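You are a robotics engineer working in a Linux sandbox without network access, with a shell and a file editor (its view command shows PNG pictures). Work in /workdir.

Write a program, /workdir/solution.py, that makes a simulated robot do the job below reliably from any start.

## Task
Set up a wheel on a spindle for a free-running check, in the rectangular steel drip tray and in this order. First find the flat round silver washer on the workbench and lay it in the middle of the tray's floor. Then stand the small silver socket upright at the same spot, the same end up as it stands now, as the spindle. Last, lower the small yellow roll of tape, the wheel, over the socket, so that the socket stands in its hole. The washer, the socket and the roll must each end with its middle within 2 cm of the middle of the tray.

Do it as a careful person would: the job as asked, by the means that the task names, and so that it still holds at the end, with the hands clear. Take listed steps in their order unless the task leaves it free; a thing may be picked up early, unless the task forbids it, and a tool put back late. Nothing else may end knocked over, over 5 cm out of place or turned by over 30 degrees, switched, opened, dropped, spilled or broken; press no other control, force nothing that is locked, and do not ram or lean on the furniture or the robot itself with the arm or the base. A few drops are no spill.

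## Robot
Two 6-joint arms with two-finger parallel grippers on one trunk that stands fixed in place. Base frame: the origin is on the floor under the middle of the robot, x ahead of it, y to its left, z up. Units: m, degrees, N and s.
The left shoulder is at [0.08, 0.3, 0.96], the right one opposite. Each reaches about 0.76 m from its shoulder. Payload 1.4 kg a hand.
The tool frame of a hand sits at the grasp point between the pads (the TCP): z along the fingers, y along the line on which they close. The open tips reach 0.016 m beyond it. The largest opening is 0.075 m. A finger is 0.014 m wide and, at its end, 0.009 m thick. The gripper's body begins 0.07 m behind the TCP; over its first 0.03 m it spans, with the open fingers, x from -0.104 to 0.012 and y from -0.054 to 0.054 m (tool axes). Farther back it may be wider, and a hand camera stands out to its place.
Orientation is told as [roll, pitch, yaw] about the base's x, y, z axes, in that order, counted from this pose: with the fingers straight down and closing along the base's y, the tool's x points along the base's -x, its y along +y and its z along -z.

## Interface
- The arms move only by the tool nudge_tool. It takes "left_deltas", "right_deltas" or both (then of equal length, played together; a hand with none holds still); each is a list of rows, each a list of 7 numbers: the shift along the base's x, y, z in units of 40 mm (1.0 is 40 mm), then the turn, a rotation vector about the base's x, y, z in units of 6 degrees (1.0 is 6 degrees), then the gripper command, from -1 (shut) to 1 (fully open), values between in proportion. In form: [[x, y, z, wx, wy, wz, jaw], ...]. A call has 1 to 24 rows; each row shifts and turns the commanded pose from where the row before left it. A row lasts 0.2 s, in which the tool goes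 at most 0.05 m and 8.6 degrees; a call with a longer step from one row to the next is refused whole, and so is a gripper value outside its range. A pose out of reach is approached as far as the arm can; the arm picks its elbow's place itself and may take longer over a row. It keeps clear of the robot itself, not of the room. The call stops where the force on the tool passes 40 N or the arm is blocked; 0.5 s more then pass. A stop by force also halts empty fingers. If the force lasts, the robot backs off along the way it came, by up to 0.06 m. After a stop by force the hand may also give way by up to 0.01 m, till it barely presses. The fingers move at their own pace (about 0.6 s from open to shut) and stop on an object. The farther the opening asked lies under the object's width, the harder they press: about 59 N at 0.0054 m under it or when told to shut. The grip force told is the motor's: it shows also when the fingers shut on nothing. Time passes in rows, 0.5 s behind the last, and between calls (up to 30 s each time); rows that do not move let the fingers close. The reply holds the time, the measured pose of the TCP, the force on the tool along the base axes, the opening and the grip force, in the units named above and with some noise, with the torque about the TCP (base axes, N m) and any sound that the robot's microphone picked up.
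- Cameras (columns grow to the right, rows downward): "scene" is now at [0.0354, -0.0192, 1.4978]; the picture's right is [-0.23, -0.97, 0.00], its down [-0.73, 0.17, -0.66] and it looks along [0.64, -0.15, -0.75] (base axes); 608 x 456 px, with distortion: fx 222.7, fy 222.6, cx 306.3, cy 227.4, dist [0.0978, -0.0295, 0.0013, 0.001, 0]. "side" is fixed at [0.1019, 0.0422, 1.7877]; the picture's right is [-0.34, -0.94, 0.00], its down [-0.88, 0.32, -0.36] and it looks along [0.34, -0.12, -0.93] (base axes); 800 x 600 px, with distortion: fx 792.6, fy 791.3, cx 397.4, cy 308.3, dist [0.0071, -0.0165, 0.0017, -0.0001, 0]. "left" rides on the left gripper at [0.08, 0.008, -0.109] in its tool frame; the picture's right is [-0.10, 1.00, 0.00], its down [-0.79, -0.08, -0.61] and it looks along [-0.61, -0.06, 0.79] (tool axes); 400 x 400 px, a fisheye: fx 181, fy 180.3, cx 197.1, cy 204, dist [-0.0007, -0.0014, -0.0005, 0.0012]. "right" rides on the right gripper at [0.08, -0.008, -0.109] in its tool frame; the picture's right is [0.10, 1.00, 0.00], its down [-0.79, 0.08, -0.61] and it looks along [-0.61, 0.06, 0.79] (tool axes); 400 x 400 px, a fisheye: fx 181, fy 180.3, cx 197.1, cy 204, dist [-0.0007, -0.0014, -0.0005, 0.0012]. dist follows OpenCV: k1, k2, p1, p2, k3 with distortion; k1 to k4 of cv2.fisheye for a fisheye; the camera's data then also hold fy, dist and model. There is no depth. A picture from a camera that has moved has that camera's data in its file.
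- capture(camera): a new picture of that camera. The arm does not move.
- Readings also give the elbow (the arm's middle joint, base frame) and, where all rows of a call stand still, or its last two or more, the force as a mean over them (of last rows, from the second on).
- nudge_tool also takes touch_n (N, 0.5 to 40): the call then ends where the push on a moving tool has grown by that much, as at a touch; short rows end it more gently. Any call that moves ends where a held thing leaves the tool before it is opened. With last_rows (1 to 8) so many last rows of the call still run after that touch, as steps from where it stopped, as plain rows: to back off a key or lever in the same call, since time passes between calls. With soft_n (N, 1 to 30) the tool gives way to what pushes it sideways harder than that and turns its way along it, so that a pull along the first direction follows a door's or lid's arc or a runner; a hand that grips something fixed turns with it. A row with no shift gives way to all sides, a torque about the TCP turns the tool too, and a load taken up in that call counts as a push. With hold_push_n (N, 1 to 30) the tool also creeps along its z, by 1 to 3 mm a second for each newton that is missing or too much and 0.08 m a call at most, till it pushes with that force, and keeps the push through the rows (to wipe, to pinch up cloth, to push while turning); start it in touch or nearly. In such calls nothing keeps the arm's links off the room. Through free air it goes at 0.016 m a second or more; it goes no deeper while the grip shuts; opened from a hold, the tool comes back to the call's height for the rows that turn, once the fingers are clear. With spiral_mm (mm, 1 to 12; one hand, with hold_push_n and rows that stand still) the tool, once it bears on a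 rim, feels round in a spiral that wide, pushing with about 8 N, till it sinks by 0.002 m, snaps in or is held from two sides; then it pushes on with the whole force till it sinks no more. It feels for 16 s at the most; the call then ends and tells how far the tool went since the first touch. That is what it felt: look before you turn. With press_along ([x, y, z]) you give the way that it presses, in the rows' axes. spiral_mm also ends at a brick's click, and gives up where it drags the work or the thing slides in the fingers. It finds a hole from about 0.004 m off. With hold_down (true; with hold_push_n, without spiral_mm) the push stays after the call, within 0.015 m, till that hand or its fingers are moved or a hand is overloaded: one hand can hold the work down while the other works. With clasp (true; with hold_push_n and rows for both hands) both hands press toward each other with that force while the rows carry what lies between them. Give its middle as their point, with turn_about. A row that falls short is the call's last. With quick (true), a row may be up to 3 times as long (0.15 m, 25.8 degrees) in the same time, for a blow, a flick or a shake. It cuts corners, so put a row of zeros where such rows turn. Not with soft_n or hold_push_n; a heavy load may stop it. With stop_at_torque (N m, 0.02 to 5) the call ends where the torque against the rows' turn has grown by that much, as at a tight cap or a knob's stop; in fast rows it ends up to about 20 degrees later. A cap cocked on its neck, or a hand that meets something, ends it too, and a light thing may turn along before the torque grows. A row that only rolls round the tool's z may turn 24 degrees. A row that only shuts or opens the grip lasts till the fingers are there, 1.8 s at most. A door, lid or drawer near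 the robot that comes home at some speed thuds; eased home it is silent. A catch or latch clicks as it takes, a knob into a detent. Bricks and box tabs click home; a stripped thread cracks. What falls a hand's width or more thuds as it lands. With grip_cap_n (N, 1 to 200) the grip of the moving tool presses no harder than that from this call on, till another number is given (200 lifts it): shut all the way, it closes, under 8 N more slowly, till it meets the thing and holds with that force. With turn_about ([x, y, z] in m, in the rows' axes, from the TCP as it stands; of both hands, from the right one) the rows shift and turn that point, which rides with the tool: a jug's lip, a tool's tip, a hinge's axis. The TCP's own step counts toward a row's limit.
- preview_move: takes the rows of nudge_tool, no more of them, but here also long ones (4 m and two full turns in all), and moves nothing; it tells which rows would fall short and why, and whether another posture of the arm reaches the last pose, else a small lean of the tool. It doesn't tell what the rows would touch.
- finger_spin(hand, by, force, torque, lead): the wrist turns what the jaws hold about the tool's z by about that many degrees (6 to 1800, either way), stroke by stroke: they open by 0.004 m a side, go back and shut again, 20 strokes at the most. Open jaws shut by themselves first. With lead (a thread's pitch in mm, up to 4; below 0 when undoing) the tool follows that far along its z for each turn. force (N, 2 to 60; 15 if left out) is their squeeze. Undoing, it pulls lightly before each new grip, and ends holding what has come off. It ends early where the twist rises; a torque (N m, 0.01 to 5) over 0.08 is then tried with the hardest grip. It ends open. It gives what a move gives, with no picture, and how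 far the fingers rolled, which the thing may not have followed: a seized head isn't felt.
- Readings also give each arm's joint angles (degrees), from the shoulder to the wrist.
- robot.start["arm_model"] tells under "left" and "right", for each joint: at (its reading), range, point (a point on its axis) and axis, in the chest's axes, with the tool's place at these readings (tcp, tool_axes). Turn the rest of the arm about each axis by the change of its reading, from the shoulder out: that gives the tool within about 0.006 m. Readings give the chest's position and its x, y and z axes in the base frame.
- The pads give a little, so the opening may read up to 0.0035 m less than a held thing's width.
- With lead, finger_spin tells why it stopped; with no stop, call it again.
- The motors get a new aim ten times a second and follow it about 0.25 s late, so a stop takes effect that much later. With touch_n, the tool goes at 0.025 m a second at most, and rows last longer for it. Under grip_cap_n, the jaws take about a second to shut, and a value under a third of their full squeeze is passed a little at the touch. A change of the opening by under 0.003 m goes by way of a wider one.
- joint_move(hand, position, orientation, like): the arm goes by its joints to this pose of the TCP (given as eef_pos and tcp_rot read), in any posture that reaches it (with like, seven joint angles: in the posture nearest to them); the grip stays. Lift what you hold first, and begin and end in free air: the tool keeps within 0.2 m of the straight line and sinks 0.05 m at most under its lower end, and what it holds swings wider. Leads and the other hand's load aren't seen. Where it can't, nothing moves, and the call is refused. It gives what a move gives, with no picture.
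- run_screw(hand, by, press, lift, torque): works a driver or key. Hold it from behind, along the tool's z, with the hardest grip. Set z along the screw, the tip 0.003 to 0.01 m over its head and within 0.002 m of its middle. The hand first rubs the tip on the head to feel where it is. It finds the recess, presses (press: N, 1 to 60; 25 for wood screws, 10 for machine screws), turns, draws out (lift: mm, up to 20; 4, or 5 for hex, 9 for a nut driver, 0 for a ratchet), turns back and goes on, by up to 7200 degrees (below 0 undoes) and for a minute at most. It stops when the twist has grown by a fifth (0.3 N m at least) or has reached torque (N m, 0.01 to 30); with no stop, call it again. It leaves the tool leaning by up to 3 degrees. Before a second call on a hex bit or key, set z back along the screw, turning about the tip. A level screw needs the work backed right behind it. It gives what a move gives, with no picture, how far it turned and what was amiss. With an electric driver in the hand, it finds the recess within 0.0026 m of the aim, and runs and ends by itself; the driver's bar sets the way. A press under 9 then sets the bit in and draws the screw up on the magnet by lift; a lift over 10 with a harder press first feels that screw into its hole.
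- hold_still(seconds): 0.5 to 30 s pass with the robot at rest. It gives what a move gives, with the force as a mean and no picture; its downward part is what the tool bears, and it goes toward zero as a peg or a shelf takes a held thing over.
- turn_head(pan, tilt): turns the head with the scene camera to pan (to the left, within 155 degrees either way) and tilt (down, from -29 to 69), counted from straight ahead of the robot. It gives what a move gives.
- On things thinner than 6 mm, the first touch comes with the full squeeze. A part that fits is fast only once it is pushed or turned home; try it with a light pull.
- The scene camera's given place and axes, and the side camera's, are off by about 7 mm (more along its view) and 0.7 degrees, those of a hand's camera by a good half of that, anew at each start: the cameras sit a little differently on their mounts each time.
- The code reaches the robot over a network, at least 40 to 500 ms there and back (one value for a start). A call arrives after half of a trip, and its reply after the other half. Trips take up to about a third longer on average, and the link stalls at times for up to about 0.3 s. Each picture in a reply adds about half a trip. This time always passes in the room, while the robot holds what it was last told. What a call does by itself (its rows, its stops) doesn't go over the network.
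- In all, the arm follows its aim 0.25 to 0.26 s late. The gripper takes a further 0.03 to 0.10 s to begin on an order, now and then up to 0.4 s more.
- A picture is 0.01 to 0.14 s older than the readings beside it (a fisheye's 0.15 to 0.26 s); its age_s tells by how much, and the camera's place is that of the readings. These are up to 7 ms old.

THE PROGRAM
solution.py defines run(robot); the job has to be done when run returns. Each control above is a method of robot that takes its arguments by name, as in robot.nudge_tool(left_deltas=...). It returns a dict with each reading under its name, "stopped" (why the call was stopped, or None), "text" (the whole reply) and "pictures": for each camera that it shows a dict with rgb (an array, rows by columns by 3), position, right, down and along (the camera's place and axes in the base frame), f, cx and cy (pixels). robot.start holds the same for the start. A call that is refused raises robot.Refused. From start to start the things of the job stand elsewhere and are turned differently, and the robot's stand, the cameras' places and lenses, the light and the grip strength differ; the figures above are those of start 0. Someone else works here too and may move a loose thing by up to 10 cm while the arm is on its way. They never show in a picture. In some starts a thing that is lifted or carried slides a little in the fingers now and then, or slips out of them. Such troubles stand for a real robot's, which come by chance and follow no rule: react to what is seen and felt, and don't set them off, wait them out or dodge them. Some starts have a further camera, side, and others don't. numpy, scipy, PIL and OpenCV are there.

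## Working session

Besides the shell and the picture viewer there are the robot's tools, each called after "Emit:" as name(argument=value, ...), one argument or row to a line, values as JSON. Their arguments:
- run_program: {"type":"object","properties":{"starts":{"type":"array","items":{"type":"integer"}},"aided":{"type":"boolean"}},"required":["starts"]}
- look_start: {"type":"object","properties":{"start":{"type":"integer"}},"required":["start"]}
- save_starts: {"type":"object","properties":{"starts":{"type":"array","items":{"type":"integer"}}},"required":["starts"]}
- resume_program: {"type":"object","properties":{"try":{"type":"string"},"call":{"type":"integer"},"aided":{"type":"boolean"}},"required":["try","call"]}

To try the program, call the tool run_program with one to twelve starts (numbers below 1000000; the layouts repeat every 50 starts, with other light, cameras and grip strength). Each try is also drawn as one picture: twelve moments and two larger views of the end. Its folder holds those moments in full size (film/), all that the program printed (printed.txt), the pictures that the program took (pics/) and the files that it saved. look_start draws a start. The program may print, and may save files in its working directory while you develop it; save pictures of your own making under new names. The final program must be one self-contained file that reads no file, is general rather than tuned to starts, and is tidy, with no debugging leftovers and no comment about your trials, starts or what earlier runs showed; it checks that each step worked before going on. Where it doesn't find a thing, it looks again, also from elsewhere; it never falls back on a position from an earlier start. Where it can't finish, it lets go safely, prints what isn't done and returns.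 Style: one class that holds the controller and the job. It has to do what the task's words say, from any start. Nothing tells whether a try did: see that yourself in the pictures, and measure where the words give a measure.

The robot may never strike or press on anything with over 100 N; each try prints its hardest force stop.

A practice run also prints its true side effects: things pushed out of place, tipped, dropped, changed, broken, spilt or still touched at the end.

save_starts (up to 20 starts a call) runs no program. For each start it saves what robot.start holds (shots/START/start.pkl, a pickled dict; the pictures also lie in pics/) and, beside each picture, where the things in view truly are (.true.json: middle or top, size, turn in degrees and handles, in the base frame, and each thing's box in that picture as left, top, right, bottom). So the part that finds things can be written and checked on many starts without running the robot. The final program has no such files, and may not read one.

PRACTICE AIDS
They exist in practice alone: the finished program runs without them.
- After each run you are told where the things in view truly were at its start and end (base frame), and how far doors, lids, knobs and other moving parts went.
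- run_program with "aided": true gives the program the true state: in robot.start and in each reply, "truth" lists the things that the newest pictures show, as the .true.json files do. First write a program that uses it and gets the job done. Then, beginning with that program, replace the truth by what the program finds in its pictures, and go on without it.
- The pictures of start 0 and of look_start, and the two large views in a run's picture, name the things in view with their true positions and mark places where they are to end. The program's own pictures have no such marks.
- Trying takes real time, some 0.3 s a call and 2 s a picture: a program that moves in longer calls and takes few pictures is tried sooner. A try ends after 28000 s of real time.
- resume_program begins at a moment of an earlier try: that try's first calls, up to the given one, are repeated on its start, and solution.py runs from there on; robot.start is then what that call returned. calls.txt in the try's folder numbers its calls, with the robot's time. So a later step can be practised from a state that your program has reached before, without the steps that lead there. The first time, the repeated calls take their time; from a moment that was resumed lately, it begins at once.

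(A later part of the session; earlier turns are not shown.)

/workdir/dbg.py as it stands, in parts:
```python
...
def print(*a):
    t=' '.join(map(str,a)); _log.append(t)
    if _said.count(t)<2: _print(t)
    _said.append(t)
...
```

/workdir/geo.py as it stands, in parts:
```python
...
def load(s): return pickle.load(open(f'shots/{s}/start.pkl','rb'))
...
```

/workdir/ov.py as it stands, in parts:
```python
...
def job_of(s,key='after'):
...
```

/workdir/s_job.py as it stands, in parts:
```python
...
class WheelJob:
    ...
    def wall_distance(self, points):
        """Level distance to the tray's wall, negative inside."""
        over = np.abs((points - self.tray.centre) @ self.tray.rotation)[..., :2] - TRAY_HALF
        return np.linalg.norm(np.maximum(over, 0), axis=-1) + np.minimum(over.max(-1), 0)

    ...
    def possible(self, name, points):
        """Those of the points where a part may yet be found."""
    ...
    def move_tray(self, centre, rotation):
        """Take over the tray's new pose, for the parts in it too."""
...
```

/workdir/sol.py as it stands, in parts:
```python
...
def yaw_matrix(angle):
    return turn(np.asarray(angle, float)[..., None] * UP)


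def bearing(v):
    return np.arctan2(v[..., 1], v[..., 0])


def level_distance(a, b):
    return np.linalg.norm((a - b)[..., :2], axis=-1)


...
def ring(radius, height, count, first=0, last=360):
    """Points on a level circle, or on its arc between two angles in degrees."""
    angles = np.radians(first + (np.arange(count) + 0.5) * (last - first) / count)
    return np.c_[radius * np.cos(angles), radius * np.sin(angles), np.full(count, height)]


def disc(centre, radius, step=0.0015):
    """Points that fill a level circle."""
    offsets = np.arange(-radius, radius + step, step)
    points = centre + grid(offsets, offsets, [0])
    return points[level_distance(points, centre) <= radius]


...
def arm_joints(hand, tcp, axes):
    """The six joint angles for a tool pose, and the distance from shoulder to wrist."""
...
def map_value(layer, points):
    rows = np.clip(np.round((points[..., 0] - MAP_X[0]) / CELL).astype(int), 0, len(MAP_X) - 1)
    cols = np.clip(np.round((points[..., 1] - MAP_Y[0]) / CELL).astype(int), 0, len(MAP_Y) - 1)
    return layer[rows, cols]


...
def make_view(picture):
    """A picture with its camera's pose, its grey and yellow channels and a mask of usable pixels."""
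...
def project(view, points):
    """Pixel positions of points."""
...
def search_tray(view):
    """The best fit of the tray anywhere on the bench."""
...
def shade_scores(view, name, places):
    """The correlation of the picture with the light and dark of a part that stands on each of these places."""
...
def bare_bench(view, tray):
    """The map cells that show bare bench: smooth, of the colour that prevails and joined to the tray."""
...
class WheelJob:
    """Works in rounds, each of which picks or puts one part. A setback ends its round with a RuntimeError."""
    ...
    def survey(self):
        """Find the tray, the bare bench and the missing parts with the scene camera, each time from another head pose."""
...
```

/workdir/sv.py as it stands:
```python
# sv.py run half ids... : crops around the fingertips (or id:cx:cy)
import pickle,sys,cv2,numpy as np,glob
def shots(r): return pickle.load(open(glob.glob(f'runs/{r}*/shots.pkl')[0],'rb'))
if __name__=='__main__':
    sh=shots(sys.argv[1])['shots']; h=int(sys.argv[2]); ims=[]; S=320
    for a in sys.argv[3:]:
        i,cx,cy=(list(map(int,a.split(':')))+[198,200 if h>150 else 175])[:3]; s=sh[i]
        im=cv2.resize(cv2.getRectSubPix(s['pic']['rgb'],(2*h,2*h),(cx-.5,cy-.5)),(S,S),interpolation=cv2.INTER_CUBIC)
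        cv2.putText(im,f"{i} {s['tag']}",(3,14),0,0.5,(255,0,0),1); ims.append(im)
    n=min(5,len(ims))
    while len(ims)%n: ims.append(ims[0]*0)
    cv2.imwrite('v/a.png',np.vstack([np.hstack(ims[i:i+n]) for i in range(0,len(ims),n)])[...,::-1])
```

```bash
cd /workdir && sed -n 341,680p s_job.py; cat dbg.py; cat mk.sh
```

```text
        def fit_for(ups):
            middles = view["position"] + scales * (self.resting(name, points, ups[0]) - view["position"])
            return fit_part(view, name, middles.reshape(-1, 3), ups)

        return likeliest_fit(map(fit_for, attitudes))

    def locate(self, view, name, fit, planes):
        """Put a part where a fit shows it. It rests on the ground, so what its height is off by is the hand's error."""
        part, arm, axis = self.parts[name], self.arms[view["hand"]], fit.rotation[:, 2]
        part.up = UP
        if is_lying(axis):
            part.top_hints = socket_top(view, fit) + part.top_hints * (level_distance(fit.centre, part.middle) < 0.03)
            part.up = unit(axis * [1, 1, 0]) * np.copysign(1, axis @ part.top_hints)
        rest = self.resting(name, fit.centre, part.up)
        middle = on_ray(view, fit, planes + [(UP, rest, view["doubt"])])
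        error = (middle - rest) * UP
        arm.bias, part.middle, part.sighted = arm.bias - error, middle - error, part.sighted - error
        self.last_seen[name] = part.middle

    def sight(self, view, name, within):
        """Look for a part within that distance of where it is expected, and then farther off. Returns whether it is seen."""
        part, view = self.parts[name], self.without_others(view, name)
        near, attitudes = disc(part.middle, within), [UPRIGHT, LEANING, LYING] if name == "socket" else [UPRIGHT]
        fit = self.find(view, name, near, attitudes)
        if fit.quality < 0.38:
            wider = self.find(view, name, np.vstack([near, self.possible(name, disc(part.middle, 0.13, 0.002))]), attitudes)
            fit = wider if wider.quality > max(fit.quality + 0.12, 0.34) else fit
        if fit.quality < (0.2 if within < 0.02 else 0.3):
            return False
        part.sighted, part.sure = np.array([view["position"], fit.centre]), True
        self.locate(view, name, fit, [])
        return True

    def follow(self, view, name):
        """Measure a part from nearer by, crossing this line of sight with the first. Returns whether it is still there."""
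        part, view = self.parts[name], self.without_others(view, name)
        if self.wall_hides(view, name, part.middle):
            return True
        sight_axes = frame(unit(view["position"] - part.middle), UP).T
        windows = [grid(across, across, range(-18, 19, 6)) / 1000 for across in (range(-4, 5), range(-11, 12))]
        fit = likeliest_fit(fit_part(view, name, part.middle + shifts @ sight_axes, [part.up]) for shifts in windows)
        if fit.quality < 0.22:
            return False
        eye, seen = part.sighted
        self.locate(view, name, fit, [(frame(unit(eye - seen), UP)[:, 0], seen, 0.002)])
        return True

    def held_pose(self):
        tcp, axes = self.pose(self.held.hand)
        return tcp + axes @ self.held.offset, axes @ self.held.up

    def held_bodies(self):
        return [part_body(self.held.name, *self.held_pose(), 0.003)] if self.held else []

    def holding(self):
        return self.width(self.held.hand) > self.arms[self.held.hand].opening + 0.003

    def check_hold(self, view):
        """Make sure that the part is still in the fingers. The roll has to pass over the socket, so see how it sits there."""
        held, (tcp, axes) = self.held, self.pose(self.held.hand)
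        if not self.holding():
            raise RuntimeError(f"the {held.name} is not in the fingers")
        gripped = tcp + axes @ held.gripped
        if held.name == "tape" and not self.wall_hides(view, held.name, gripped):
            slides = np.arange(-0.018, 0.0181, 0.002)
            fit = fit_part(view, held.name, gripped + grid(slides, [0], slides) @ axes.T, [axes @ held.up])
            if fit.quality > 0.42:
                ray = unit(fit.centre - view["position"])
                doubt = 0.002 + np.linalg.norm(np.cross(fit.centre - gripped, ray))
                held.offset = (on_ray(view, fit, [(ray, gripped, doubt)]) - tcp) @ axes * [1, 0, 1]

    # ---- planning

    def pose_costs(self, hand, name, middles, swivels, width):
        """The cost of holding a part at each of these middles, for each lean and each swivel off the line from the shoulder.

        It grows near obstacles, near the end of the arm's reach and near what has been tried in vain.
        """
        axes = tool_axes(bearing(middles - SHOULDERS[hand])[:, None, None] + swivels + 0 * LEANS[:, None], LEANS[:, None])
        tcp = grip_position(name, middles[:, None, None], axes)
        balls = hand_balls(width + PARTS[name].spare)
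        points = tcp[..., None, :] + balls[:, :3] @ np.swapaxes(axes, -1, -2)
        heights = points[..., 2] - BENCH_Z
        walls = self.wall_distance(points) * np.sign(self.wall_distance(middles))[:, None, None, None]
        walls[..., :-len(CAMERA_BALLS)] = np.maximum(walls[..., :-len(CAMERA_BALLS)], 0)  # only the camera can hang over a wall
        gaps = np.hypot(walls, np.maximum(heights - TRAY_HEIGHT, 0))
        gaps[..., -1] = np.minimum(gaps[..., -1], heights[..., -1] + 0.008)
        for other, part in self.parts.items():
            if other not in (name, "washer"):
                beside = np.maximum(level_distance(points, part.middle) - PARTS[other].radius, 0)
                gaps = np.minimum(gaps, np.hypot(beside, np.maximum(heights - PARTS[other].height, 0)))
        gap = (gaps - balls[:, 3]).min(-1)
        room = (np.hypot(map_value(self.room, points), np.maximum(heights - CLUTTER_HEIGHT, 0)) - balls[:, 3]).min(-1)
        angles, stretch = arm_joints(hand, tcp + 0.03 * UP - self.arms[hand].bias, axes @ self.arms[hand].twist.T)
        costs = ((np.maximum(0.025 - gap, 0) / 0.007) ** 2 + (np.clip(0.02 - room, 0, 0.03) / 0.017) ** 2
                 + (np.maximum(stretch - 0.457, 0) / 0.02) ** 2 + (np.maximum(stretch - LONGEST_STRETCH, 0) / 0.002) ** 2
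                 + (swivels / 0.7) ** 2 + ((LEANS[:, None] - 0.38) / 0.35) ** 2
                 + sum(3 * ((axes * tried).sum((-2, -1)) > 2.95) for tried in self.tried_axes))
        costs[(gap < 0.002) | (stretch > LONGEST_STRETCH + 0.02) | (np.abs(angles[..., 3:]) > JOINT_LIMITS).any(-1)] = np.inf
        return costs

    def grips(self, name):
        """The ways to take a part, each with its cost and the part's `up` in the tool frame."""
        if self.held:
            yield SimpleNamespace(cost=0.0, hand=self.held.hand, axes=None, up=self.held.up)
            return
        part = self.parts[name]
        for hand, shoulder in SHOULDERS.items():
            outward = bearing(part.middle - shoulder)
            square_to_part = bearing(ring(1, 0, 4, -45, 315) @ yaw_matrix(outward - bearing(part.up)))
            for swivels in square_to_part[:, None] if is_lying(part.up) else [SWIVELS]:
                width = span(name, part.up @ yaw_matrix(outward + swivels[0]))
                for lean, costs in zip(LEANS, self.pose_costs(hand, name, part.middle[None], swivels, width)[0]):
                    axes = tool_axes(outward + swivels[costs.argmin()], lean)
                    yield SimpleNamespace(cost=costs.min(), hand=hand, axes=axes, up=part.up @ axes)

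    def free_places(self, name):
        """Places on the bare bench where a part may be set down for a while."""
        places = grid(np.arange(0.3, 0.7, 0.03), np.arange(-0.45, 0.45, 0.03), [BENCH_Z])
        places = places[map_value(distance_to(~self.bench), places) > PARTS[name].radius + 0.02]
        for other, part in self.parts.items():
            if other != name:
                places = places[level_distance(places, part.middle) > 0.08]
        return self.resting(name, places, UP)

    def route(self, name, into_tray):
        """How to take a part and where to put it.

        It goes straight into the tray if that is easy, else to a place from which either hand can take it on.
        A lying socket is stood up by leaning the hand, after it has been laid in a direction that allows for that.
        """
        grips = [grip for grip in self.grips(name) if np.isfinite(grip.cost)]
        goal, best = self.goal(name)[None], SimpleNamespace(cost=np.inf)
        for stops in (goal, np.vstack([goal, self.free_places(name)])):
            costs = {hand: self.pose_costs(hand, name, stops, SWIVELS, 2 * PARTS[name].radius) for hand in SHOULDERS}
            by_lean = np.array([each.min(-1) for each in costs.values()])
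            onward = np.minimum((by_lean + by_lean[:, :1]).min((0, 2)), 100) + self.RELAY_COST
            onward[0] = 0 if into_tray else np.inf
            for grip in grips:
                ups = tool_axes(0 * LEANS, LEANS) @ grip.up
                tilts = np.arccos(np.clip(ups[:, 2], -1, 1))
                standing = np.where(tilts < min(4 * PARTS[name].slant, 0.5), (tilts / PARTS[name].slant) ** 2, np.inf)
                after = (standing + onward[:, None])[..., None] + 0 * SWIVELS
                for lean in np.flatnonzero(np.abs(ups[:, 2]) < 0.04):
                    pointing = bearing(yaw_matrix(SWIVELS) @ ups[lean])
                    next_swivels = np.abs(pointing[:, None] - SWIVELS).argmin(1)
                    after[1:, lean] = costs[grip.hand][1:, 0, next_swivels] + (pointing / 0.7) ** 2 + 6 * self.RELAY_COST
                total = grip.cost + costs[grip.hand] + after
                if total.min() < best.cost:
                    stop, lean, swivel = np.unravel_index(total.argmin(), total.shape)
                    heading = bearing(stops[stop] - SHOULDERS[grip.hand]) + SWIVELS[swivel]
                    best = SimpleNamespace(cost=total.min(), hand=grip.hand, pick_axes=grip.axes, into_tray=stop == 0,
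                                           place=stops[stop], put_axes=tool_axes(heading, LEANS[lean]))
            if best.cost < self.RELAY_COST:
                break
        if np.isinf(best.cost):
            if not self.held:
                self.rule_out(name)
            raise RuntimeError(f"there is no way to move the {name} from where it seems to be")
        return best

    # ---- picking and putting

    def pick(self, name, route):
        hand, axes, part = route.hand, route.pick_axes, self.parts[name]
        planned = SimpleNamespace(**vars(part))

        def over(height):
            return grip_position(name, part.middle, axes) + height * UP

        def measure(touching=False):
            if not self.follow(self.look(hand, touching), name):
                raise RuntimeError(f"the {name} is no longer where it was")

        width = span(name, part.up @ axes)
        self.set_opening(hand, width + PARTS[name].spare)
        self.travel(hand, over(HOVER), axes)
        view = self.look(hand)
        if name != "tape" and "tape" in self.parts and level_distance(self.parts["tape"].middle, part.middle) < 0.12:
            self.sight(view, "tape", 0.04)
        if not self.sight(view, name, 0.04):
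            self.tried_axes.append(axes)
            if not part.sure:
                self.rule_out(name)
            part.sure, part.up = False, UP
            raise RuntimeError(f"the {name} is not where it was expected")
        if level_distance(part.middle, planned.middle) > 0.018 or part.up @ planned.up < 0.98 or self.in_place(name) and not planned.sure:
            return
        self.tried_axes.append(axes)
        clear = half_height(name, part.up) - PARTS[name].grip + 0.012
        to_ground = name == "washer" or is_lying(part.up)
        self.move(hand, over(clear + 0.005), axes, 0.003)
        measure()
        for _ in range(4):
            self.move(hand, over(clear), axes)
            touching = self.sink(hand, over(0), axes, 0.012 * to_ground) and to_ground
            measure(touching)
            across, along, height = np.abs((over(0) - self.pose(hand)[0]) @ frame(UP, axes[:, 1]))
            if across < 0.005 and along < PARTS[name].aim and (touching if to_ground else height < 0.005):
                break
            self.lift(hand, clear)
        else:
            raise RuntimeError(f"the fingers did not come down around the {name}")
        tcp, now = self.pose(hand)
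        offset = (self.parts.pop(name).middle - tcp) @ now * [1, 0, 1]
        self.held = SimpleNamespace(name=name, hand=hand, gripped=offset, offset=offset, up=seated(part.up @ now),
                                    top_sureness=part.top_hints @ part.up if is_lying(part.up) else 3.0)
        self.set_opening(hand, width - 0.011, PARTS[name].squeeze)
        if abs(self.width(hand) + 0.001 - width) > 0.003:
            self.release()
            raise RuntimeError(f"the fingers missed the {name}")
        self.tried_axes, self.ruled_out[name] = [], []
        self.rise(hand)
        self.check_hold(self.look(hand))

    def put(self, route):
        name, hand, axes, place = self.held.name, route.hand, route.put_axes, route.place
        below = earlier_parts(name) if route.into_tray else []

        def over(height):
            return self.resting(name, place, axes @ self.held.up) + height * UP - axes @ self.held.offset

        self.tried_axes.append(axes)
        self.travel(hand, over(HOVER), axes)
        view = self.look(hand)
        self.check_hold(view)
        if route.into_tray:
            if not view["tray_seen"]:
                self.forget_corrections(hand)
                raise RuntimeError("the tray is not where it was")
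            if below and self.sight(view, below[-1], 0.015) and not self.in_place(below[-1]):
                raise RuntimeError(f"the {below[-1]} has left its place")
            place = self.goal(name)
        clear = PARTS["socket"].height + 0.02 if "socket" in below else min(PARTS[name].height + 0.012, 0.026)
        self.move(hand, over(clear), axes, 0.003)
        self.check_hold(self.look(hand))
        self.move(hand, over(clear), axes)
        if name == "washer":
            self.sink(hand, over(0.001), axes, 0)
        elif not self.sink(hand, over(0) - 0.004 * creep(axes), axes, 0.014):
            raise RuntimeError(f"the {name} did not meet the ground")
        miss = self.held_pose()[0] - self.resting(name, place, axes @ self.held.up)
        if miss[2] > 0.024:
            raise RuntimeError(f"the {name} came down on something else")
        if route.into_tray and np.hypot(*miss[:2]) > 0.007:
            raise RuntimeError(f"the {name} came down off its place")
        self.tried_axes = []
        view = self.release()
        if "socket" in below:
            socket = self.parts["socket"]
            socket.sure = self.find(view, "socket", disc(socket.middle, 0.01), [UPRIGHT]).quality > 0.15

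    def release(self):
        """Open the fingers, lift them and see where the part is. Returns that view."""
        name, hand, width = self.held.name, self.held.hand, span(self.held.name, self.held.up)
        middle, up = self.held_pose()
        self.guess(name, middle)
        self.parts[name].top_hints = up * self.held.top_sureness * self.holding()
        self.held = None
        self.set_opening(hand, width + PARTS[name].spare)
        self.rise(hand)
        view = self.look(hand)
        self.sight(view, name, 0.015)
        return view

    # ---- the job

    def next_part(self):
        """The part to move now, and whether it is due in the tray. Later parts that are in the way go first."""
        due = next(name for name in PARTS if not self.in_place(name))
        in_the_way = [name for name in PARTS if due in earlier_parts(name) and name in self.parts
                      and level_distance(self.parts[name].middle, self.tray.centre) < PARTS[name].radius + 0.04]
        name = self.held.name if self.held else in_the_way[-1] if in_the_way else due
        return name, name == due and not in_the_way

    def work(self):
        """One round."""
        if self.held and not self.holding():
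            name = self.held.name
            self.release()
            self.parts[name].sure = False
        if self.survey_due:
            return self.survey()
        name, into_tray = self.next_part()
        if name in self.parts and len(self.tried_axes) > 5:
            self.rule_out(name)
        if not self.held and name not in self.parts:
            self.survey()
            if name not in self.parts:
                self.guess(name, self.unsearched_place(name))
            if name not in self.parts:
                self.ruled_out[name].clear()
                raise RuntimeError(f"the {name} is not to be seen")
        route = self.route(name, into_tray)
        if not self.arms[route.hand].corrections:
            self.level(route.hand)
        elif self.held:
            self.put(route)
        else:
            self.pick(name, route)

    def put_aside(self):
        if self.held and self.holding():
            self.put(self.route(self.held.name, False))

    def let_go(self):
        """Lower what is still held until it rests on something, and open the fingers."""
        if self.held:
            tcp, axes = self.pose(self.held.hand)
            self.sink(self.held.hand, self.on_ground(tcp) + 0.02 * UP, axes, 0.014)
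            self.release()

    def attempt(self, action, *arguments):
        try:
            action(*arguments)
        except (RuntimeError, self.robot.Refused) as setback:
            print(f"Setback: {setback}.")
            self.readings = self.robot.hold_still(seconds=1)

    def run(self):
        for _ in range(self.ROUNDS):
            if all(map(self.in_place, PARTS)):
                break
            self.attempt(self.work)
        self.attempt(self.put_aside)
        self.attempt(self.let_go)
        for hand in SHOULDERS:
            self.attempt(self.park, hand)
        left = [name for name in PARTS if not self.in_place(name)]
        print(f"Not done. Not in place: {', '.join(left)}." if left else "The wheel is on its spindle.")


def run(robot):
    WheelJob(robot).run()


# ================= development layer =================
import pickle as _pk, traceback as _tb, copy as _cp
np.set_printoptions(precision=1,suppress=True,linewidth=220,sign=' ',floatmode='fixed')
_TN={'washer':'washer','socket':'socket','tape':'insulating tape'}
class _Rob:
    def __init__(s,r): s.r=r; s.start=r.start; s.Refused=r.Refused; s.truth=None; s.shots=[]; s.job=None; s.n=0; s.last={}
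    def __getattr__(s,k):
        f=getattr(s.r,k)
        def g(**a):
            s.n+=1; r=f(**a)
            if k=='capture':
                s.truth=r.get('truth')
                for t in s.truth or []: s.last[t['name']]=t
                s.shots.append(dict(cam=a['camera'],pic=r['pictures'][a['camera']],st={k:v for k,v in s.job.readings.items() if k not in('pictures','truth','arm_model')},truth=s.truth,call=s.n,tag=s.job.tag,before=s.job.snap()))
            elif 'sound' in r.get('text',''): print('   SOUND',[l for l in r['text'].split('\n') if 'sound' in l])
            return r
        return g
class Dbg(WheelJob):
    ROUNDS=45
    tag=''
    def snap(s): return _cp.deepcopy(dict(arms=s.arms,tray=s.tray,parts=s.parts,held=s.held,ruled_out=s.ruled_out))
    def say(s,*a): _log.append(' '.join(map(str,(f"[{s.robot.n:3d}]",)+a)))
    def terr(s,name,mid):
        t=[t for t in s.robot.truth or [] if t['name']==_TN[name]]; tr=s.robot.last.get('drip tray')
        if not t or tr is None or mid is None: return ''
        t=t[0]; a=np.radians(tr['yaw']); b=bearing(s.tray.rotation[:,0]); d=(b-a+np.pi/2)%np.pi-np.pi/2
        p=yaw_matrix(d)@(np.array(t['centre'])-[*tr.get('top',tr.get('centre'))[:2],.85])+s.tray.centre
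        return f"err {(mid-p)*1e3} tilt {t.get('tilt')}"
    def lying(s,p): return f'LYING {np.degrees(bearing(p.up)):.0f} ({p.top_hints@p.up:.2f})' if is_lying(p.up) else ''
    def survey(s):
        s.tag='survey'; super().survey(); s.say('survey tray',s.tray.centre*1e3,np.degrees(bearing(s.tray.rotation[:,0])).round(1))
        for n,p in s.parts.items():
            if not p.sure: s.say('   ',n,p.middle*1e3,s.terr(n,p.middle))
    def look(s,h,touching=False):
        b=s.arms[h].bias[2]; _last['track_tray']=None
        v=super().look(h,touching); a=s.arms[h]; s.robot.shots[-1]['after']=s.snap(); s.robot.shots[-1]['doubt']=v['doubt']; f=_last.get('track_tray')
        s.say(f'#{len(s.robot.shots)-1}',h[0],s.pose(h)[0]*1e3,'b',a.bias*1e3,'tw',np.degrees(rotvec_of(a.twist)),f'w {s.width(h)*1e3:.1f}',f'tray {f.support:.2f} {f.shown:.2f}' if f else '',f'TOUCH {(a.bias[2]-b)*1e3:.1f}' if touching else ''); return v
    def sight(s,v,n,within):
        _q.clear(); r=super().sight(v,n,within); p=s.parts[n]
        s.say(f'    {n} r{within} q',' '.join(f'{x:.2f}' for x in _q),'' if r else 'NONE',p.middle*1e3,s.lying(p),s.terr(n,p.middle)); return r
    def follow(s,v,n):
        _q.clear(); r=super().follow(v,n); p=s.parts[n]
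        s.say(f'    {n} follow q',' '.join(f'{x:.2f}' for x in _q),'' if r else 'NONE',p.middle*1e3,s.lying(p),s.terr(n,p.middle)); return r
    def check_hold(s,v):
        _q.clear(); super().check_hold(v)
        s.say(f'    held q',' '.join(f'{x:.2f}' for x in _q),'off',s.held.offset[::2]*1e3,s.terr(s.held.name,s.held_pose()[0]))
    def route(s,n,t):
        r=super().route(n,t)
        hl=lambda A:'-' if A is None else f'{np.degrees(bearing(np.cross(A[:,1],UP))):.0f}/{np.degrees(np.arctan2(-A[2,0],-A[2,2])):.0f}'
        s.say(f'route {n} {r.hand} cost {r.cost:.1f} head/lean {hl(r.pick_axes)} {hl(r.put_axes)}','tray' if r.into_tray else f'RELAY {r.place*1e3}'); return r
    def step(s,h,t,A):
        p=s.pose(h)[0]; super().step(h,t,A); q,Q=s.pose(h)
        _steps.append((s.robot.n,h,t-p,q-t,rotvec_of(Q@A.T),s.readings[h+'_contact_force'],s.tag))
    def sink(s,h,t,A,b):
        k=len(_steps); r=super().sink(h,t,A,b); s.say(f'  sink {r} at',(s.pose(h)[0]-t)*1e3,'short',np.array([x[3][2] for x in _steps[k:]])*1e3); return r
    def play(s,h,rows,**o):
        b=s.reading(h)
        try: super().play(h,rows,**o)
        finally: _plays.append((s.robot.n,h,np.array(rows),b,s.reading(h),s.readings[h+'_contact_force'],s.readings[h+'_torque'],s.readings['stopped'],s.tag))
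    def set_opening(s,h,o,q=200):
        super().set_opening(h,o,q)
        if q<200: s.say(f'  shut: w {s.width(h)*1e3:.1f} F {s.readings[h+"_gripper_force"]}')
    def pick(s,n,*a): s.tag='pick '+n; super().pick(n,*a)
    def put(s,*a):
        s.tag='put '+s.held.name; super().put(*a); s.say('  put done q',' '.join(f'{x:.2f}' for x in _q))
    def level(s,h): s.tag='level'; super().level(h)
_log=[]; _print=print; _said=[]
def print(*a):
    t=' '.join(map(str,a)); _log.append(t)
    if _said.count(t)<2: _print(t)
    _said.append(t)
_last={}; _steps=[]; _plays=[]; _q=[]
def _wrap(n):
    f=globals()[n]
    def g(*a,**k):
        _last[n]=f(*a,**k)
        if n=='fit_part': _q.append(_last[n].quality)
        return _last[n]
    globals()[n]=g
for _n in('track_tray','fit_part'): _wrap(_n)
def run(robot):
    r=_Rob(robot); j=Dbg(r); r.job=j
    try: j.run()
    except Exception: print(_tb.format_exc())
    finally: open('log.txt','w').write('\n'.join(_log)); _pk.dump(dict(shots=r.shots,steps=_steps,plays=_plays),open('shots.pkl','wb'))
cat s_geo.py s_vis.py s_job.py > sol.py; cat sol.py dbg.py $@ > solution.py; python3 -c "import solution"
```

```bash
cd /workdir && ls && ls tries 2>/dev/null | tail -12; cat lg.sh; cat pl.py; python3 pl.py 024_start74 100 112; sh lg.sh 024_start74 95 125
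```

```text
bl.py
bm.py
bn.pkl
bn.py
cd0.log
cd0.pkl
cd1.log
cd1.pkl
cd1.py
cd2.py
cd3.py
cd4.py
cdf.pkl
dbg.py
ev.py
ev0.pkl
ev1.pkl
ev2.py
ew.py
ew2.py
ex.py
fe.py
fe0.pkl
fe1.pkl
fo.py
fp.py
fp0.pkl
fp1.pkl
fq.py
fr.py
fr2.py
fv.py
geo.py
hd.py
hv.py
jm.pkl
jm.py
jm2.py
kin.py
ks.py
le.py
lf.py
lg.sh
lg2.py
lg3.py
lg4.py
lib.py
ly.py
mk.sh
mont.py
old
ov.py
p1.py
p2.py
p3.py
p4.py
pics
pl.py
rg.py
rp.py
rs.py
runs
s_geo.py
s_job.py
s_vis.py
sc.py
shots
sk.py
sm.py
sol.py
solution.py
start0
summ.py
sv.py
t5.py
t6.py
t7.py
t8.py
t9.py
tf.py
v
x_drop.py
x_lay.py
x_top.py
x_up.py
x_wash.py
zz.py
# compact log: lg.sh run from to
sed -n "$2,$3p" runs/$1*/log.txt | sed -E 's/ tw \[[^]]*\]//; s/ +/ /g; s/\[ /[/g' | cut -c1-130
import pickle,sys,numpy as np,sol as S
np.set_printoptions(precision=1,suppress=True,linewidth=200,sign=' ',floatmode='fixed')
d=pickle.load(open(f'/workdir/runs/{sys.argv[1]}/shots.pkl','rb'))
for p in d['plays']:
    if int(sys.argv[2])<=p[0]<=int(sys.argv[3]):
        print(p[0],'cmd',(p[2][:,:3].sum(0)*1e3),'lead',p[2][0,:3]*1e3,'at',p[4][0]*1e3,'made',(p[4][0]-p[3][0])*1e3,'rot',np.degrees(S.rotvec_of(p[4][1]@p[3][1].T)),'F',p[5],'stretch %.3f'%S.arm_joints(p[1],*p[4])[1])
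100 cmd [ 0.0  0.0  0.0] lead [ 0.0  0.0  0.0] at [ 496.4  294.6  862.3] made [ 0.4  1.6 -0.6] rot [ 0.2 -0.4  0.0] F [-1.8, 0.1, 3.8] stretch 0.291
101 cmd [ 4.9 -0.1 97.3] lead [ 4.9 -0.1 10.3] at [ 495.9  293.9  945.0] made [-0.5 -0.7 82.7] rot [ 0.1  1.0 -0.2] F [-0.2, 0.8, -3.4] stretch 0.333
103 cmd [  31.6 -402.8    4.0] lead [-0.7 -1.3 -9.0] at [ 530.5 -109.6  958.3] made [  34.6 -403.5   13.3] rot [ -1.0  -0.7 -20.2] F [1.3, -0.1, 0.4] stretch 0.509
105 cmd [  3.2  -6.2 -28.6] lead [ 0.0  0.0 -0.0] at [ 532.8 -113.9  929.4] made [  2.3  -4.3 -28.9] rot [ 0.1 -0.0 -0.1] F [2.8, -2.3, 1.0] stretch 0.503
107 cmd [  7.6  -4.2 -11.1] lead [ 2.2 -0.4 -8.8] at [ 539.2 -119.5  920.0] made [ 6.4 -5.6 -9.4] rot [-0.2 -0.6  0.2] F [-0.7, 0.7, 0.5] stretch 0.505
108 cmd [-2.3  3.4  7.3] lead [-1.3  1.6  0.2] at [ 536.4 -115.2  910.9] made [-2.8  4.3 -9.1] rot [ 1.2  1.0 -0.2] F [-1.6, 1.2, -2.7] stretch 0.504
110 cmd [-11.6   8.7  41.8] lead [-0.7 -0.8  0.0] at [ 527.5 -107.3  952.1] made [-9.0  8.0 40.9] rot [-0.0 -0.1 -0.0] F [0.7, 0.7, -2.1] stretch 0.506
111 cmd [-107.2   92.9   16.7] lead [-0.4  2.4 -1.2] at [420.9 -18.7 977.0] made [-106.6   88.6   24.9] rot [ 10.1  18.2 -18.5] F [4.0, -5.2, 1.1] stretch 0.475
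```

```bash
cd /workdir && grep -n "route tape" runs/024_start74*/log.txt; sh lg.sh 024_start74 48 85; python3 - <<'E'
import pickle,numpy as np,sol as S
np.set_printoptions(precision=1,suppress=True,linewidth=200,sign=' ',floatmode='fixed')
d=pickle.load(open('/workdir/runs/024_start74/shots.pkl','rb'))
for p in d['plays']:
    if 103<=p[0]<=110:
        print(p[0],np.degrees(S.arm_joints(p[1],*p[3])[0]),np.degrees(S.arm_joints(p[1],*p[4])[0]));print(np.c_[p[2][:,:3]*1e3,np.degrees(p[2][:,3:])])
E
```

```text
53:[ 89] route tape left cost 12.8 head/lean -1/48 -21/48 tray
64:[102] route tape left cost 10.3 head/lean - -21/48 tray
71:[109] route tape left cost 13.7 head/lean - -21/48 tray
73:[112] route tape left cost 13.3 head/lean - -21/48 tray
[78] held q off [-3.8 9.6] err [1.6 -0.2 4.3] tilt 4
[86] sink True at [1.6 -0.3 3.6] short [-3.1 4.2 2.7]
[89] #17 l [531.3 -120.5 941.0] b [2.8 -6.9 1.3] w 38.0 tray 0.90 0.89 
[89] socket r0.015 q 0.37 0.28 0.25 0.37 0.28 0.33 [544.8 -125.3 870.5] err [1.3 -0.7 -0.5] tilt 0
[89] put done q 0.37 0.28 0.25 0.37 0.28 0.33
[89] route tape left cost 12.8 head/lean -1/48 -21/48 tray
[92] #18 l [495.5 289.7 954.1] b [4.8 -10.0 2.2] w 75.0 tray 0.88 0.47 
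[92] tape r0.04 q 0.76 [506.7 284.7 859.5] err [2.5 -3.5 0.5] tilt 0
[94] #19 l [497.3 284.5 896.6] b [4.8 -10.0 2.3] w 75.0 
[94] tape follow q 0.71 [507.8 283.2 859.5] err [3.6 -5.0 0.5] tilt 0
[98] sink False at [1.4 -0.3 -1.9] short [-4.2 -3.4 -1.0]
[99] #20 l [500.8 283.0 866.6] b [4.8 -10.0 3.7] w 75.0 
[99] tape follow q 0.72 [508.1 284.1 859.5] err [3.8 -4.0 0.5] tilt 0
[100] shut: w 59.0 F 30.8
[102] #21 l [500.9 284.2 948.2] b [5.0 -9.7 3.2] w 59.0 tray 0.90 0.46 
[102] held q 0.71 off [7.2 15.3] err [4.0 -3.0 0.6] tilt 1
[102] route tape left cost 10.3 head/lean - -21/48 tray
[104] #22 l [533.4 -116.2 959.7] b [2.9 -6.6 1.4] w 59.0 tray 0.88 0.71 
[104] held q 0.64 off [9.2 18.7] err [0.9 -0.2 -0.7] tilt 2
[104] socket r0.015 q 0.45 0.38 0.27 [543.8 -125.5 870.5] err [0.3 -0.8 -0.5] tilt 0
[106] #23 l [536.3 -120.4 930.4] b [3.5 -6.5 1.0] w 59.0 tray 0.88 0.69 
[106] held q 0.63 off [11.2 12.3] err [-4.8 1.8 2.8] tilt 2
Setback: the left hand did not get where it was sent.
[109] route tape left cost 13.7 head/lean - -21/48 tray
[112] #24 l [423.3 -27.4 975.7] b [2.4 -8.7 -1.3] w 59.0 tray 0.90 0.72 
[112] route tape left cost 13.3 head/lean - -21/48 tray
[115] #25 l [532.4 -113.6 963.7] b [3.0 -7.1 1.2] w 59.0 tray 0.88 0.70 
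[115] held q 0.63 off [9.1 19.2] err [1.6 -1.0 -0.9] tilt 2
[115] socket r0.015 q 0.45 0.39 0.26 [544.6 -125.8 870.5] err [1.1 -1.2 -0.5] tilt 0
[117] #26 l [537.6 -122.4 929.8] b [3.3 -6.5 1.3] w 59.0 tray 0.89 0.68 
[117] held q 0.62 off [9.0 19.1] err [1.6 -1.7 -0.7] tilt 2
[126] sink True at [2.3 -2.1 -0.7] short [-11.9 -0.9 3.0 -1.6 -0.3 3.1]
[129] #27 l [533.5 -121.7 944.0] b [3.4 -6.5 1.3] w 75.0 tray 0.88 0.86 
[129] tape r0.015 q 0.58 [544.7 -126.0 863.5] err [1.2 -0.3 0.5] tilt 0
[129] put done q 0.58 0.32
The wheel is on its spindle.
103 [ -0.8   7.8 113.5  13.5  -0.5   1.4] [-44.1  57.4  33.4  45.2  15.4 -15.7]
[[ -0.7  -1.3  -9.0   0.2   1.4  -0.1]
 [  2.3 -28.7   0.9  -0.1  -0.1  -1.4]
 [  2.3 -28.7   0.9  -0.1  -0.1  -1.4]
 [  2.3 -28.7   0.9  -0.1  -0.1  -1.4]
 [  2.3 -28.7   0.9  -0.1  -0.1  -1.4]
 [  2.3 -28.7   0.9  -0.1  -0.1  -1.4]
 [  2.3 -28.7   0.9  -0.1  -0.1  -1.4]
 [  2.3 -28.7   0.9  -0.1  -0.1  -1.4]
 [  2.3 -28.7   0.9  -0.1  -0.1  -1.4]
 [  2.3 -28.7   0.9  -0.1  -0.1  -1.4]
 [  2.3 -28.7   0.9  -0.1  -0.1  -1.4]
 [  2.3 -28.7   0.9  -0.1  -0.1  -1.4]
 [  2.3 -28.7   0.9  -0.1  -0.1  -1.4]
 [  2.3 -28.7   0.9  -0.1  -0.1  -1.4]
 [  2.3 -28.7   0.9  -0.1  -0.1  -1.4]
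 [  0.0   0.0   0.0   0.0   0.0   0.0]]
105 [-44.1  57.4  33.4  45.2  15.4 -15.7] [-44.2  57.3  40.3  38.4  15.5 -15.6]
[[  0.0   0.0  -0.0   0.0  -0.0  -0.0]
 [  3.1  -6.2 -28.6  -0.2  -0.5  -0.1]
 [  0.0   0.0   0.0   0.0   0.0   0.0]]
107 [-44.2  57.3  40.3  38.4  15.5 -15.6] [-44.3  60.1  37.4  38.0  15.8 -15.6]
[[ 2.2 -0.4 -8.8  0.4  0.3  0.0]
 [ 5.4 -3.8 -2.3 -0.4 -0.6 -0.1]
 [ 0.0  0.0  0.0  0.0  0.0  0.0]]
108 [-44.3  60.1  37.4  38.0  15.8 -15.6] [-44.2  60.0  38.9  38.1  15.8 -15.2]
[[-1.3  1.6  0.2  0.2  0.3  0.0]
 [-1.0  1.8  7.1 -0.2 -0.0 -0.3]
 [ 0.0  0.0  0.0  0.0  0.0  0.0]]
110 [-44.1  60.0  38.8  38.1  15.7 -15.2] [-44.2  56.5  36.2  44.2  15.7 -15.2]
[[-0.7 -0.8  0.0  0.0 -0.0 -0.0]
 [-5.4  4.7 20.9  0.0  0.0  0.0]
 [-5.4  4.7 20.9  0.0  0.0  0.0]
 [ 0.0  0.0  0.0  0.0  0.0  0.0]]
```

```bash
cd /workdir && sh lg.sh 024_start73 1 40; cat ov.py | head -50; ls runs/024_start73*/ runs/024_start73*/pics | head -40
```

```text
[6] survey tray [510.7 -199.3 850.0] 89.4
[6] tape [454.0 292.0 859.5] err [-6.0 0.7 0.5] tilt 0
[6] socket [562.0 22.0 864.0] err [-1.0 -0.1 0.0] tilt 0
[8] survey tray [510.5 -202.3 850.0] 89.6
[8] tape [454.0 292.0 859.5] err [-4.7 3.8 0.5] tilt 0
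[8] socket [562.0 22.0 864.0] err [-0.3 2.8 0.0] tilt 0
[8] route washer right cost 0.0 head/lean 12/20 12/20 tray
[11] #2 r [493.5 -207.8 976.5] b [10.4 1.1 5.1] w 75.1 tray 0.88 0.93 
[11] route washer right cost 0.0 head/lean 12/20 12/20 tray
[14] #3 r [510.6 -201.8 950.1] b [11.0 1.8 4.2] w 37.8 tray 0.85 0.83 
[14] washer r0.04 q 0.13 0.16 NONE [510.5 -202.3 855.2] err [-149.9 88.6 4.2] tilt 0
Setback: the washer is not where it was expected.
[18] survey tray [511.2 -197.9 850.0] 89.4
[18] tape [454.0 292.0 859.5] err [-6.5 -0.8 0.5] tilt 0
[18] socket [562.0 22.0 864.0] err [-1.5 -1.5 0.0] tilt 0
[18] route washer right cost 0.5 head/lean 8/20 13/20 tray
[21] #5 r [494.7 -199.0 976.1] b [11.2 5.4 4.8] w 37.8 tray 0.89 0.91 
[21] route washer right cost 0.5 head/lean 8/20 13/20 tray
[24] #6 r [514.9 -395.5 944.9] b [15.8 5.6 1.7] w 37.8 tray 0.85 0.73 
[24] washer r0.04 q 0.13 0.19 NONE [511.2 -397.9 851.2] err [-149.7 -111.1 0.2] tilt 0
Setback: the washer is not where it was expected.
[28] survey tray [509.5 -200.8 850.0] 89.5
[28] tape [454.0 292.0 859.5] err [-4.2 2.2 0.5] tilt 0
[28] socket [562.0 22.0 864.0] err [0.4 1.3 0.0] tilt 0
[28] route washer right cost 2.6 head/lean -6/36 12/32 tray
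[30] #8 r [490.8 -209.0 977.9] b [9.6 2.3 5.1] w 37.8 tray 0.89 0.93 
[30] route washer right cost 2.5 head/lean -6/36 12/32 tray
[33] #9 r [499.2 4.4 946.6] b [5.6 6.4 2.4] w 37.8 tray 0.90 0.61 
[33] washer r0.04 q 0.12 0.14 NONE [509.5 -0.8 851.2] err [-149.8 288.7 0.2] tilt 0
Setback: the washer is not where it was expected.
[37] survey tray [510.8 -202.1 850.0] 89.5
[37] tape [454.0 292.0 859.5] err [-5.3 3.5 0.5] tilt 0
[37] socket [562.0 22.0 864.0] err [-0.8 2.6 0.0] tilt 0
[37] route washer right cost 1.1 head/lean -15/36 12/32 tray
[40] #11 r [491.2 -207.5 972.1] b [11.1 1.4 5.0] w 37.8 tray 0.89 0.91 
[40] route washer right cost 1.0 head/lean -15/36 12/32 tray
[43] #12 r [606.6 -447.4 949.2] b [11.1 1.4 5.0] w 37.8 tray 0.86 0.18 
[43] washer r0.04 q 0.15 0.19 NONE [610.8 -452.1 851.2] err [-49.8 -161.4 0.2] tilt 0
Setback: the washer is not where it was expected.
[47] survey tray [511.3 -197.8 850.0] 89.4
# ov.py scale run ids... : full pictures with the believed tray / parts drawn in
import sys,cv2,copy,numpy as np
from types import SimpleNamespace as NS
from sv import shots
import sol as S
def job_of(s,key='after'):
    j=S.WheelJob.__new__(S.WheelJob); st=copy.deepcopy(s.get(key) or s['before'])
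    if 'spots' in st:
        st['parts']={n:NS(middle=p+S.PARTS[n].height/2*S.UP,up=S.UP,sure=True) for n,p in st.pop('spots').items() if p is not None}
        st['ruled_out']={n:[] for n in S.PARTS}
    j.__dict__.update(st); j.readings=s['st']; j.last_seen={}; j.tried_axes=[]
    if j.held and not hasattr(j.held,'up'):
        j.held.up=S.UP@j.pose(j.held.hand)[1]; j.held.offset=j.held.offset+j.held.up*S.PARTS[j.held.name].height/2; j.parts.pop(j.held.name)
    return j
def dots(im,uv,k,col):
    for p in uv: cv2.circle(im,tuple(np.round(((p+.5)*k-.5)*8).astype(int).clip(-1e5,1e5).astype(int).tolist()),8,col,-1,cv2.LINE_AA,3)
def part_px(v,n,m,up):
    F=S.frame(up,v['position']-m); return S.project(v,S.part_outline(n,(v['position']-m)@F)['points']@F.T+m)
def drawn(s,k,key='after'):
    j=job_of(s,key); v=S.make_view(s['pic'])
    im=cv2.resize(s['pic']['rgb'],None,fx=k,fy=k,interpolation=cv2.INTER_CUBIC)
    if s['cam'] in j.arms:
        v=j.hand_view(s['cam'],v); t=j.tray
        o=S.tray_outline((v['position']-t.centre)@t.rotation); P=o['points']@t.rotation.T+t.centre
        dots(im,S.project(v,P[o['weight']==1]),k,(255,0,0))
        for n,p in j.parts.items(): dots(im,part_px(v,n,p.middle,p.up)[::3],k,(0,255,0))
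        if j.held: dots(im,part_px(v,j.held.name,*j.held_pose())[::3],k,(0,200,255))
    return im
if __name__=='__main__':
    k,H=(list(map(float,sys.argv[1].split(':')))+[0])[:2]; ims=[]
    for a in sys.argv[2:]:
        if '_' in a: r=a; sh=shots(r)['shots']; continue
        im=drawn(sh[int(a)],k); im=im[int((175-H)*k):int((175+H)*k),int((198-H)*k):int((198+H)*k)].copy() if H else im; cv2.putText(im,f"{r} {a} {sh[int(a)]['tag']}",(3,14),0,0.5,(255,255,0),1); ims.append(im)
    n=min(len(ims),int(1650/ims[0].shape[1]))
    while len(ims)%n: ims.append(ims[0]*0)
    cv2.imwrite('v/a.png',np.vstack([np.hstack(ims[i:i+n]) for i in range(0,len(ims),n)])[...,::-1])
runs/024_start73/:
calls.txt
film
film.png
log.txt
pics
printed.txt
shots.pkl
solution.py

runs/024_start73/pics:
000_left.json
000_left.png
000_right.json
000_right.png
000_scene.json
000_scene.png
000_side.json
000_side.png
007_scene.json
007_scene.png
010_scene.json
010_scene.png
014_right.json
014_right.png
017_right.json
017_right.png
023_scene.json
023_scene.png
027_right.json
027_right.png
031_right.json
031_right.png
036_scene.json
036_scene.png
039_right.json
039_right.png
042_right.json
042_right.png
048_scene.json
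```

```bash
cd /workdir && cat > s73.py <<'E'
import sys,cv2,numpy as np,sol as S,ov
from sv import shots
sh=shots('024_start73')['shots']
ims=[]
for s in [x for x in sh if x['cam']=='scene'][:4]:
    j=ov.job_of(s,'before'); j.surveys=0; j.held=None
    v=S.make_view(s['pic'])
    fit=S.search_tray(v)
    rotation = S.yaw_matrix(S.bearing(fit.rotation[:, 0]))
    righted = rotation @ fit.rotation.T
    centre = v["position"] + righted @ (fit.centre - v["position"])
    lift = (S.BENCH_Z - centre[2]) * S.UP
    v = dict(v, position=v["position"] + lift, axes=v["axes"] @ righted.T)
    j.tray=None; j.move_tray(centre+lift,rotation); j.bench=S.bare_bench(v,j.tray)
    t=[t for t in s['truth'] if t['name']=='washer']
    print([ (x['name'],x.get('centre')) for x in s['truth'] if x['name'] in('washer','drip tray')])
    p=np.array(t[0]['centre']) if t else np.array([.66,-.29,.85])
    pts=S.disc(p*[1,1,0]+[0,0,.85],0.02,0.003); sc=S.shade_scores(v,'washer',pts); b=pts[sc.argmax()]
    print('score',sc.max(),b,'wall',j.wall_distance(b),'possible',len(j.possible('washer',b[None])),'bare',S.map_value(j.bench,b+S.ring(.047,0,16)).mean())
    u=S.project(v,p).astype(int); im=s['pic']['rgb'][u[1]-30:u[1]+30,u[0]-40:u[0]+40]; ims.append(cv2.resize(im,None,fx=5,fy=5,interpolation=cv2.INTER_CUBIC))
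cv2.imwrite('v/a.png',np.hstack(ims)[...,::-1])
E
python3 s73.py
```

```text
[('washer', [0.647, -0.294, 0.851]), ('drip tray', None)]
score 0.5137474023522003 [ 0.666 -0.29   0.85 ] wall 0.05622693091495737 possible 1 bare 0.1875
[('washer', [0.647, -0.294, 0.851]), ('drip tray', None)]
score 0.5382540779860944 [ 0.666 -0.293  0.85 ] wall 0.05623374450852714 possible 1 bare 0.0
[('washer', [0.647, -0.294, 0.851]), ('drip tray', None)]
score 0.5552391502263034 [ 0.666 -0.29   0.85 ] wall 0.05574595517575334 possible 1 bare 0.125
[('washer', [0.647, -0.294, 0.851]), ('drip tray', None)]
score 0.5515267690503034 [ 0.666 -0.29   0.85 ] wall 0.057284441033617656 possible 1 bare 0.1875
```

View /workdir/v/a.png

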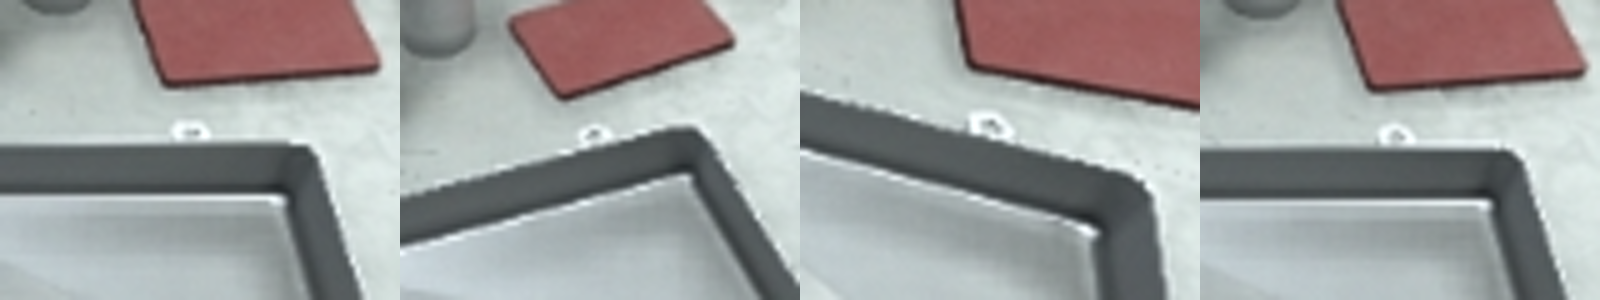

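```bash
cd /workdir && cat sv.py; ls shots | tr '\n' ' '; ls runs | wc -l; du -sh runs; df -h . | tail -1
```

```text
# sv.py run half ids... : crops around the fingertips (or id:cx:cy)
import pickle,sys,cv2,numpy as np,glob
def shots(r): return pickle.load(open(glob.glob(f'runs/{r}*/shots.pkl')[0],'rb'))
if __name__=='__main__':
    sh=shots(sys.argv[1])['shots']; h=int(sys.argv[2]); ims=[]; S=320
    for a in sys.argv[3:]:
        i,cx,cy=(list(map(int,a.split(':')))+[198,200 if h>150 else 175])[:3]; s=sh[i]
        im=cv2.resize(cv2.getRectSubPix(s['pic']['rgb'],(2*h,2*h),(cx-.5,cy-.5)),(S,S),interpolation=cv2.INTER_CUBIC)
        cv2.putText(im,f"{i} {s['tag']}",(3,14),0,0.5,(255,0,0),1); ims.append(im)
    n=min(5,len(ims))
    while len(ims)%n: ims.append(ims[0]*0)
    cv2.imwrite('v/a.png',np.vstack([np.hstack(ims[i:i+n]) for i in range(0,len(ims),n)])[...,::-1])
0 1 10 11 12 13 14 15 16 17 18 19 2 20 21 22 23 24 25 26 27 28 29 3 30 31 32 33 34 35 36 37 38 39 4 5 6 7 8 9 106
2.4G	runs
/dev/vda        252G  4.0G   78G   5% /
```

```bash
cd /workdir && mkdir -p old/v4 && cp s_*.py dbg.py old/v4/ && cat > se.py <<'E'
# evaluate first surveys over the recorded runs
import sys,glob,pickle,numpy as np,importlib,os
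from types import SimpleNamespace as NS
import sol as S
TN={'washer':'washer','socket':'socket','tape':'insulating tape'}
if not os.path.exists('se_data.pkl'):
    D=[]
    for f in sorted(glob.glob('runs/*/shots.pkl')):
        try: sh=pickle.load(open(f,'rb'))['shots']
        except Exception as e: continue
        sc=[s for s in sh if s['cam']=='scene' and s.get('truth')]
        k=4 if 'start73' in f else 1
        for s in sc[:k]:
            if s['call']<40: D.append((f.split('/')[1],s['pic'],s['truth']))
    seen={};E=[]
    for d in D:
        key=d[0].split('_')[1]
        if key in seen and 'start73' not in key: continue
        seen[key]=1;E.append(d)
    for f in sorted(glob.glob('shots/*/start.pkl')):
        import json
        st=pickle.load(open(f,'rb')); t=json.load(open(glob.glob(os.path.dirname(f)+'/pics/*scene.true.json')[0]))
        E.append(('shot_'+f.split('/')[1],st['pictures']['scene'],t if isinstance(t,list) else t.get('things')))
    pickle.dump(E,open('se_data.pkl','wb'))
D=pickle.load(open('se_data.pkl','rb'))
cache=pickle.load(open('se_cache.pkl','rb')) if os.path.exists('se_cache.pkl') else {}
st0=S.search_tray
bad=0
for i,(n,pic,truth) in enumerate(D):
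    def st(v):
        if i not in cache: cache[i]=st0(v)
        return cache[i]
    S.search_tray=st
    j=S.WheelJob.__new__(S.WheelJob); j.tray=j.held=None; j.parts={}; j.last_seen={}; j.ruled_out={k:[] for k in S.PARTS}; j.surveys=0
    j.park=j.forget_corrections=lambda h:None
    j.robot=NS(turn_head=lambda **k:None,capture=lambda camera:{'pictures':{'scene':pic}})
    try: j.survey()
    except RuntimeError as e: print(n,e); continue
    out=[]
    for k in S.PARTS:
        t=[t for t in truth if t['name']==TN[k]]
        if k not in j.parts: out.append(f'{k} NONE'+('' if t else ' (not in view)'))
        elif t:
            e=S.level_distance(j.parts[k].middle,np.array(t[0]['centre']))
            if e>0.035: out.append(f'{k} WRONG {e*1e3:.0f}')
        else: out.append(f'{k} guessed, not in view')
    if out: print(n,out); bad+=1
print(len(D),'bad',bad)
pickle.dump(cache,open('se_cache.pkl','wb'))
E
time python3 se.py
```

```text
015_start23 ['washer NONE']
024_start73 ['washer NONE']
024_start73 ['washer NONE']
024_start73 ['washer NONE']
024_start73 ['washer NONE']
shot_10 ['socket WRONG 886']
shot_11 ['tape NONE']
shot_12 ['socket WRONG 120', 'tape NONE']
shot_13 ['socket WRONG 540', 'tape NONE']
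shot_15 ['socket WRONG 649']
shot_16 ['washer NONE', 'socket WRONG 163', 'tape NONE']
shot_17 ['washer NONE', 'tape NONE']
shot_18 ['socket WRONG 817', 'tape NONE']
shot_19 ['washer NONE', 'socket WRONG 514', 'tape NONE']
shot_21 ['washer NONE']
shot_24 ['tape NONE']
shot_26 ['washer NONE']
shot_27 ['washer NONE', 'tape NONE']
shot_28 ['washer NONE', 'socket WRONG 148', 'tape NONE']
shot_29 ['washer NONE', 'tape NONE']
shot_36 ['socket WRONG 190']
shot_38 ['washer NONE']
shot_7 ['socket WRONG 476']
shot_8 ['washer NONE', 'socket WRONG 616']
94 bad 24
real	4m52.480s
user	4m24.762s
sys	0m24.560s
```

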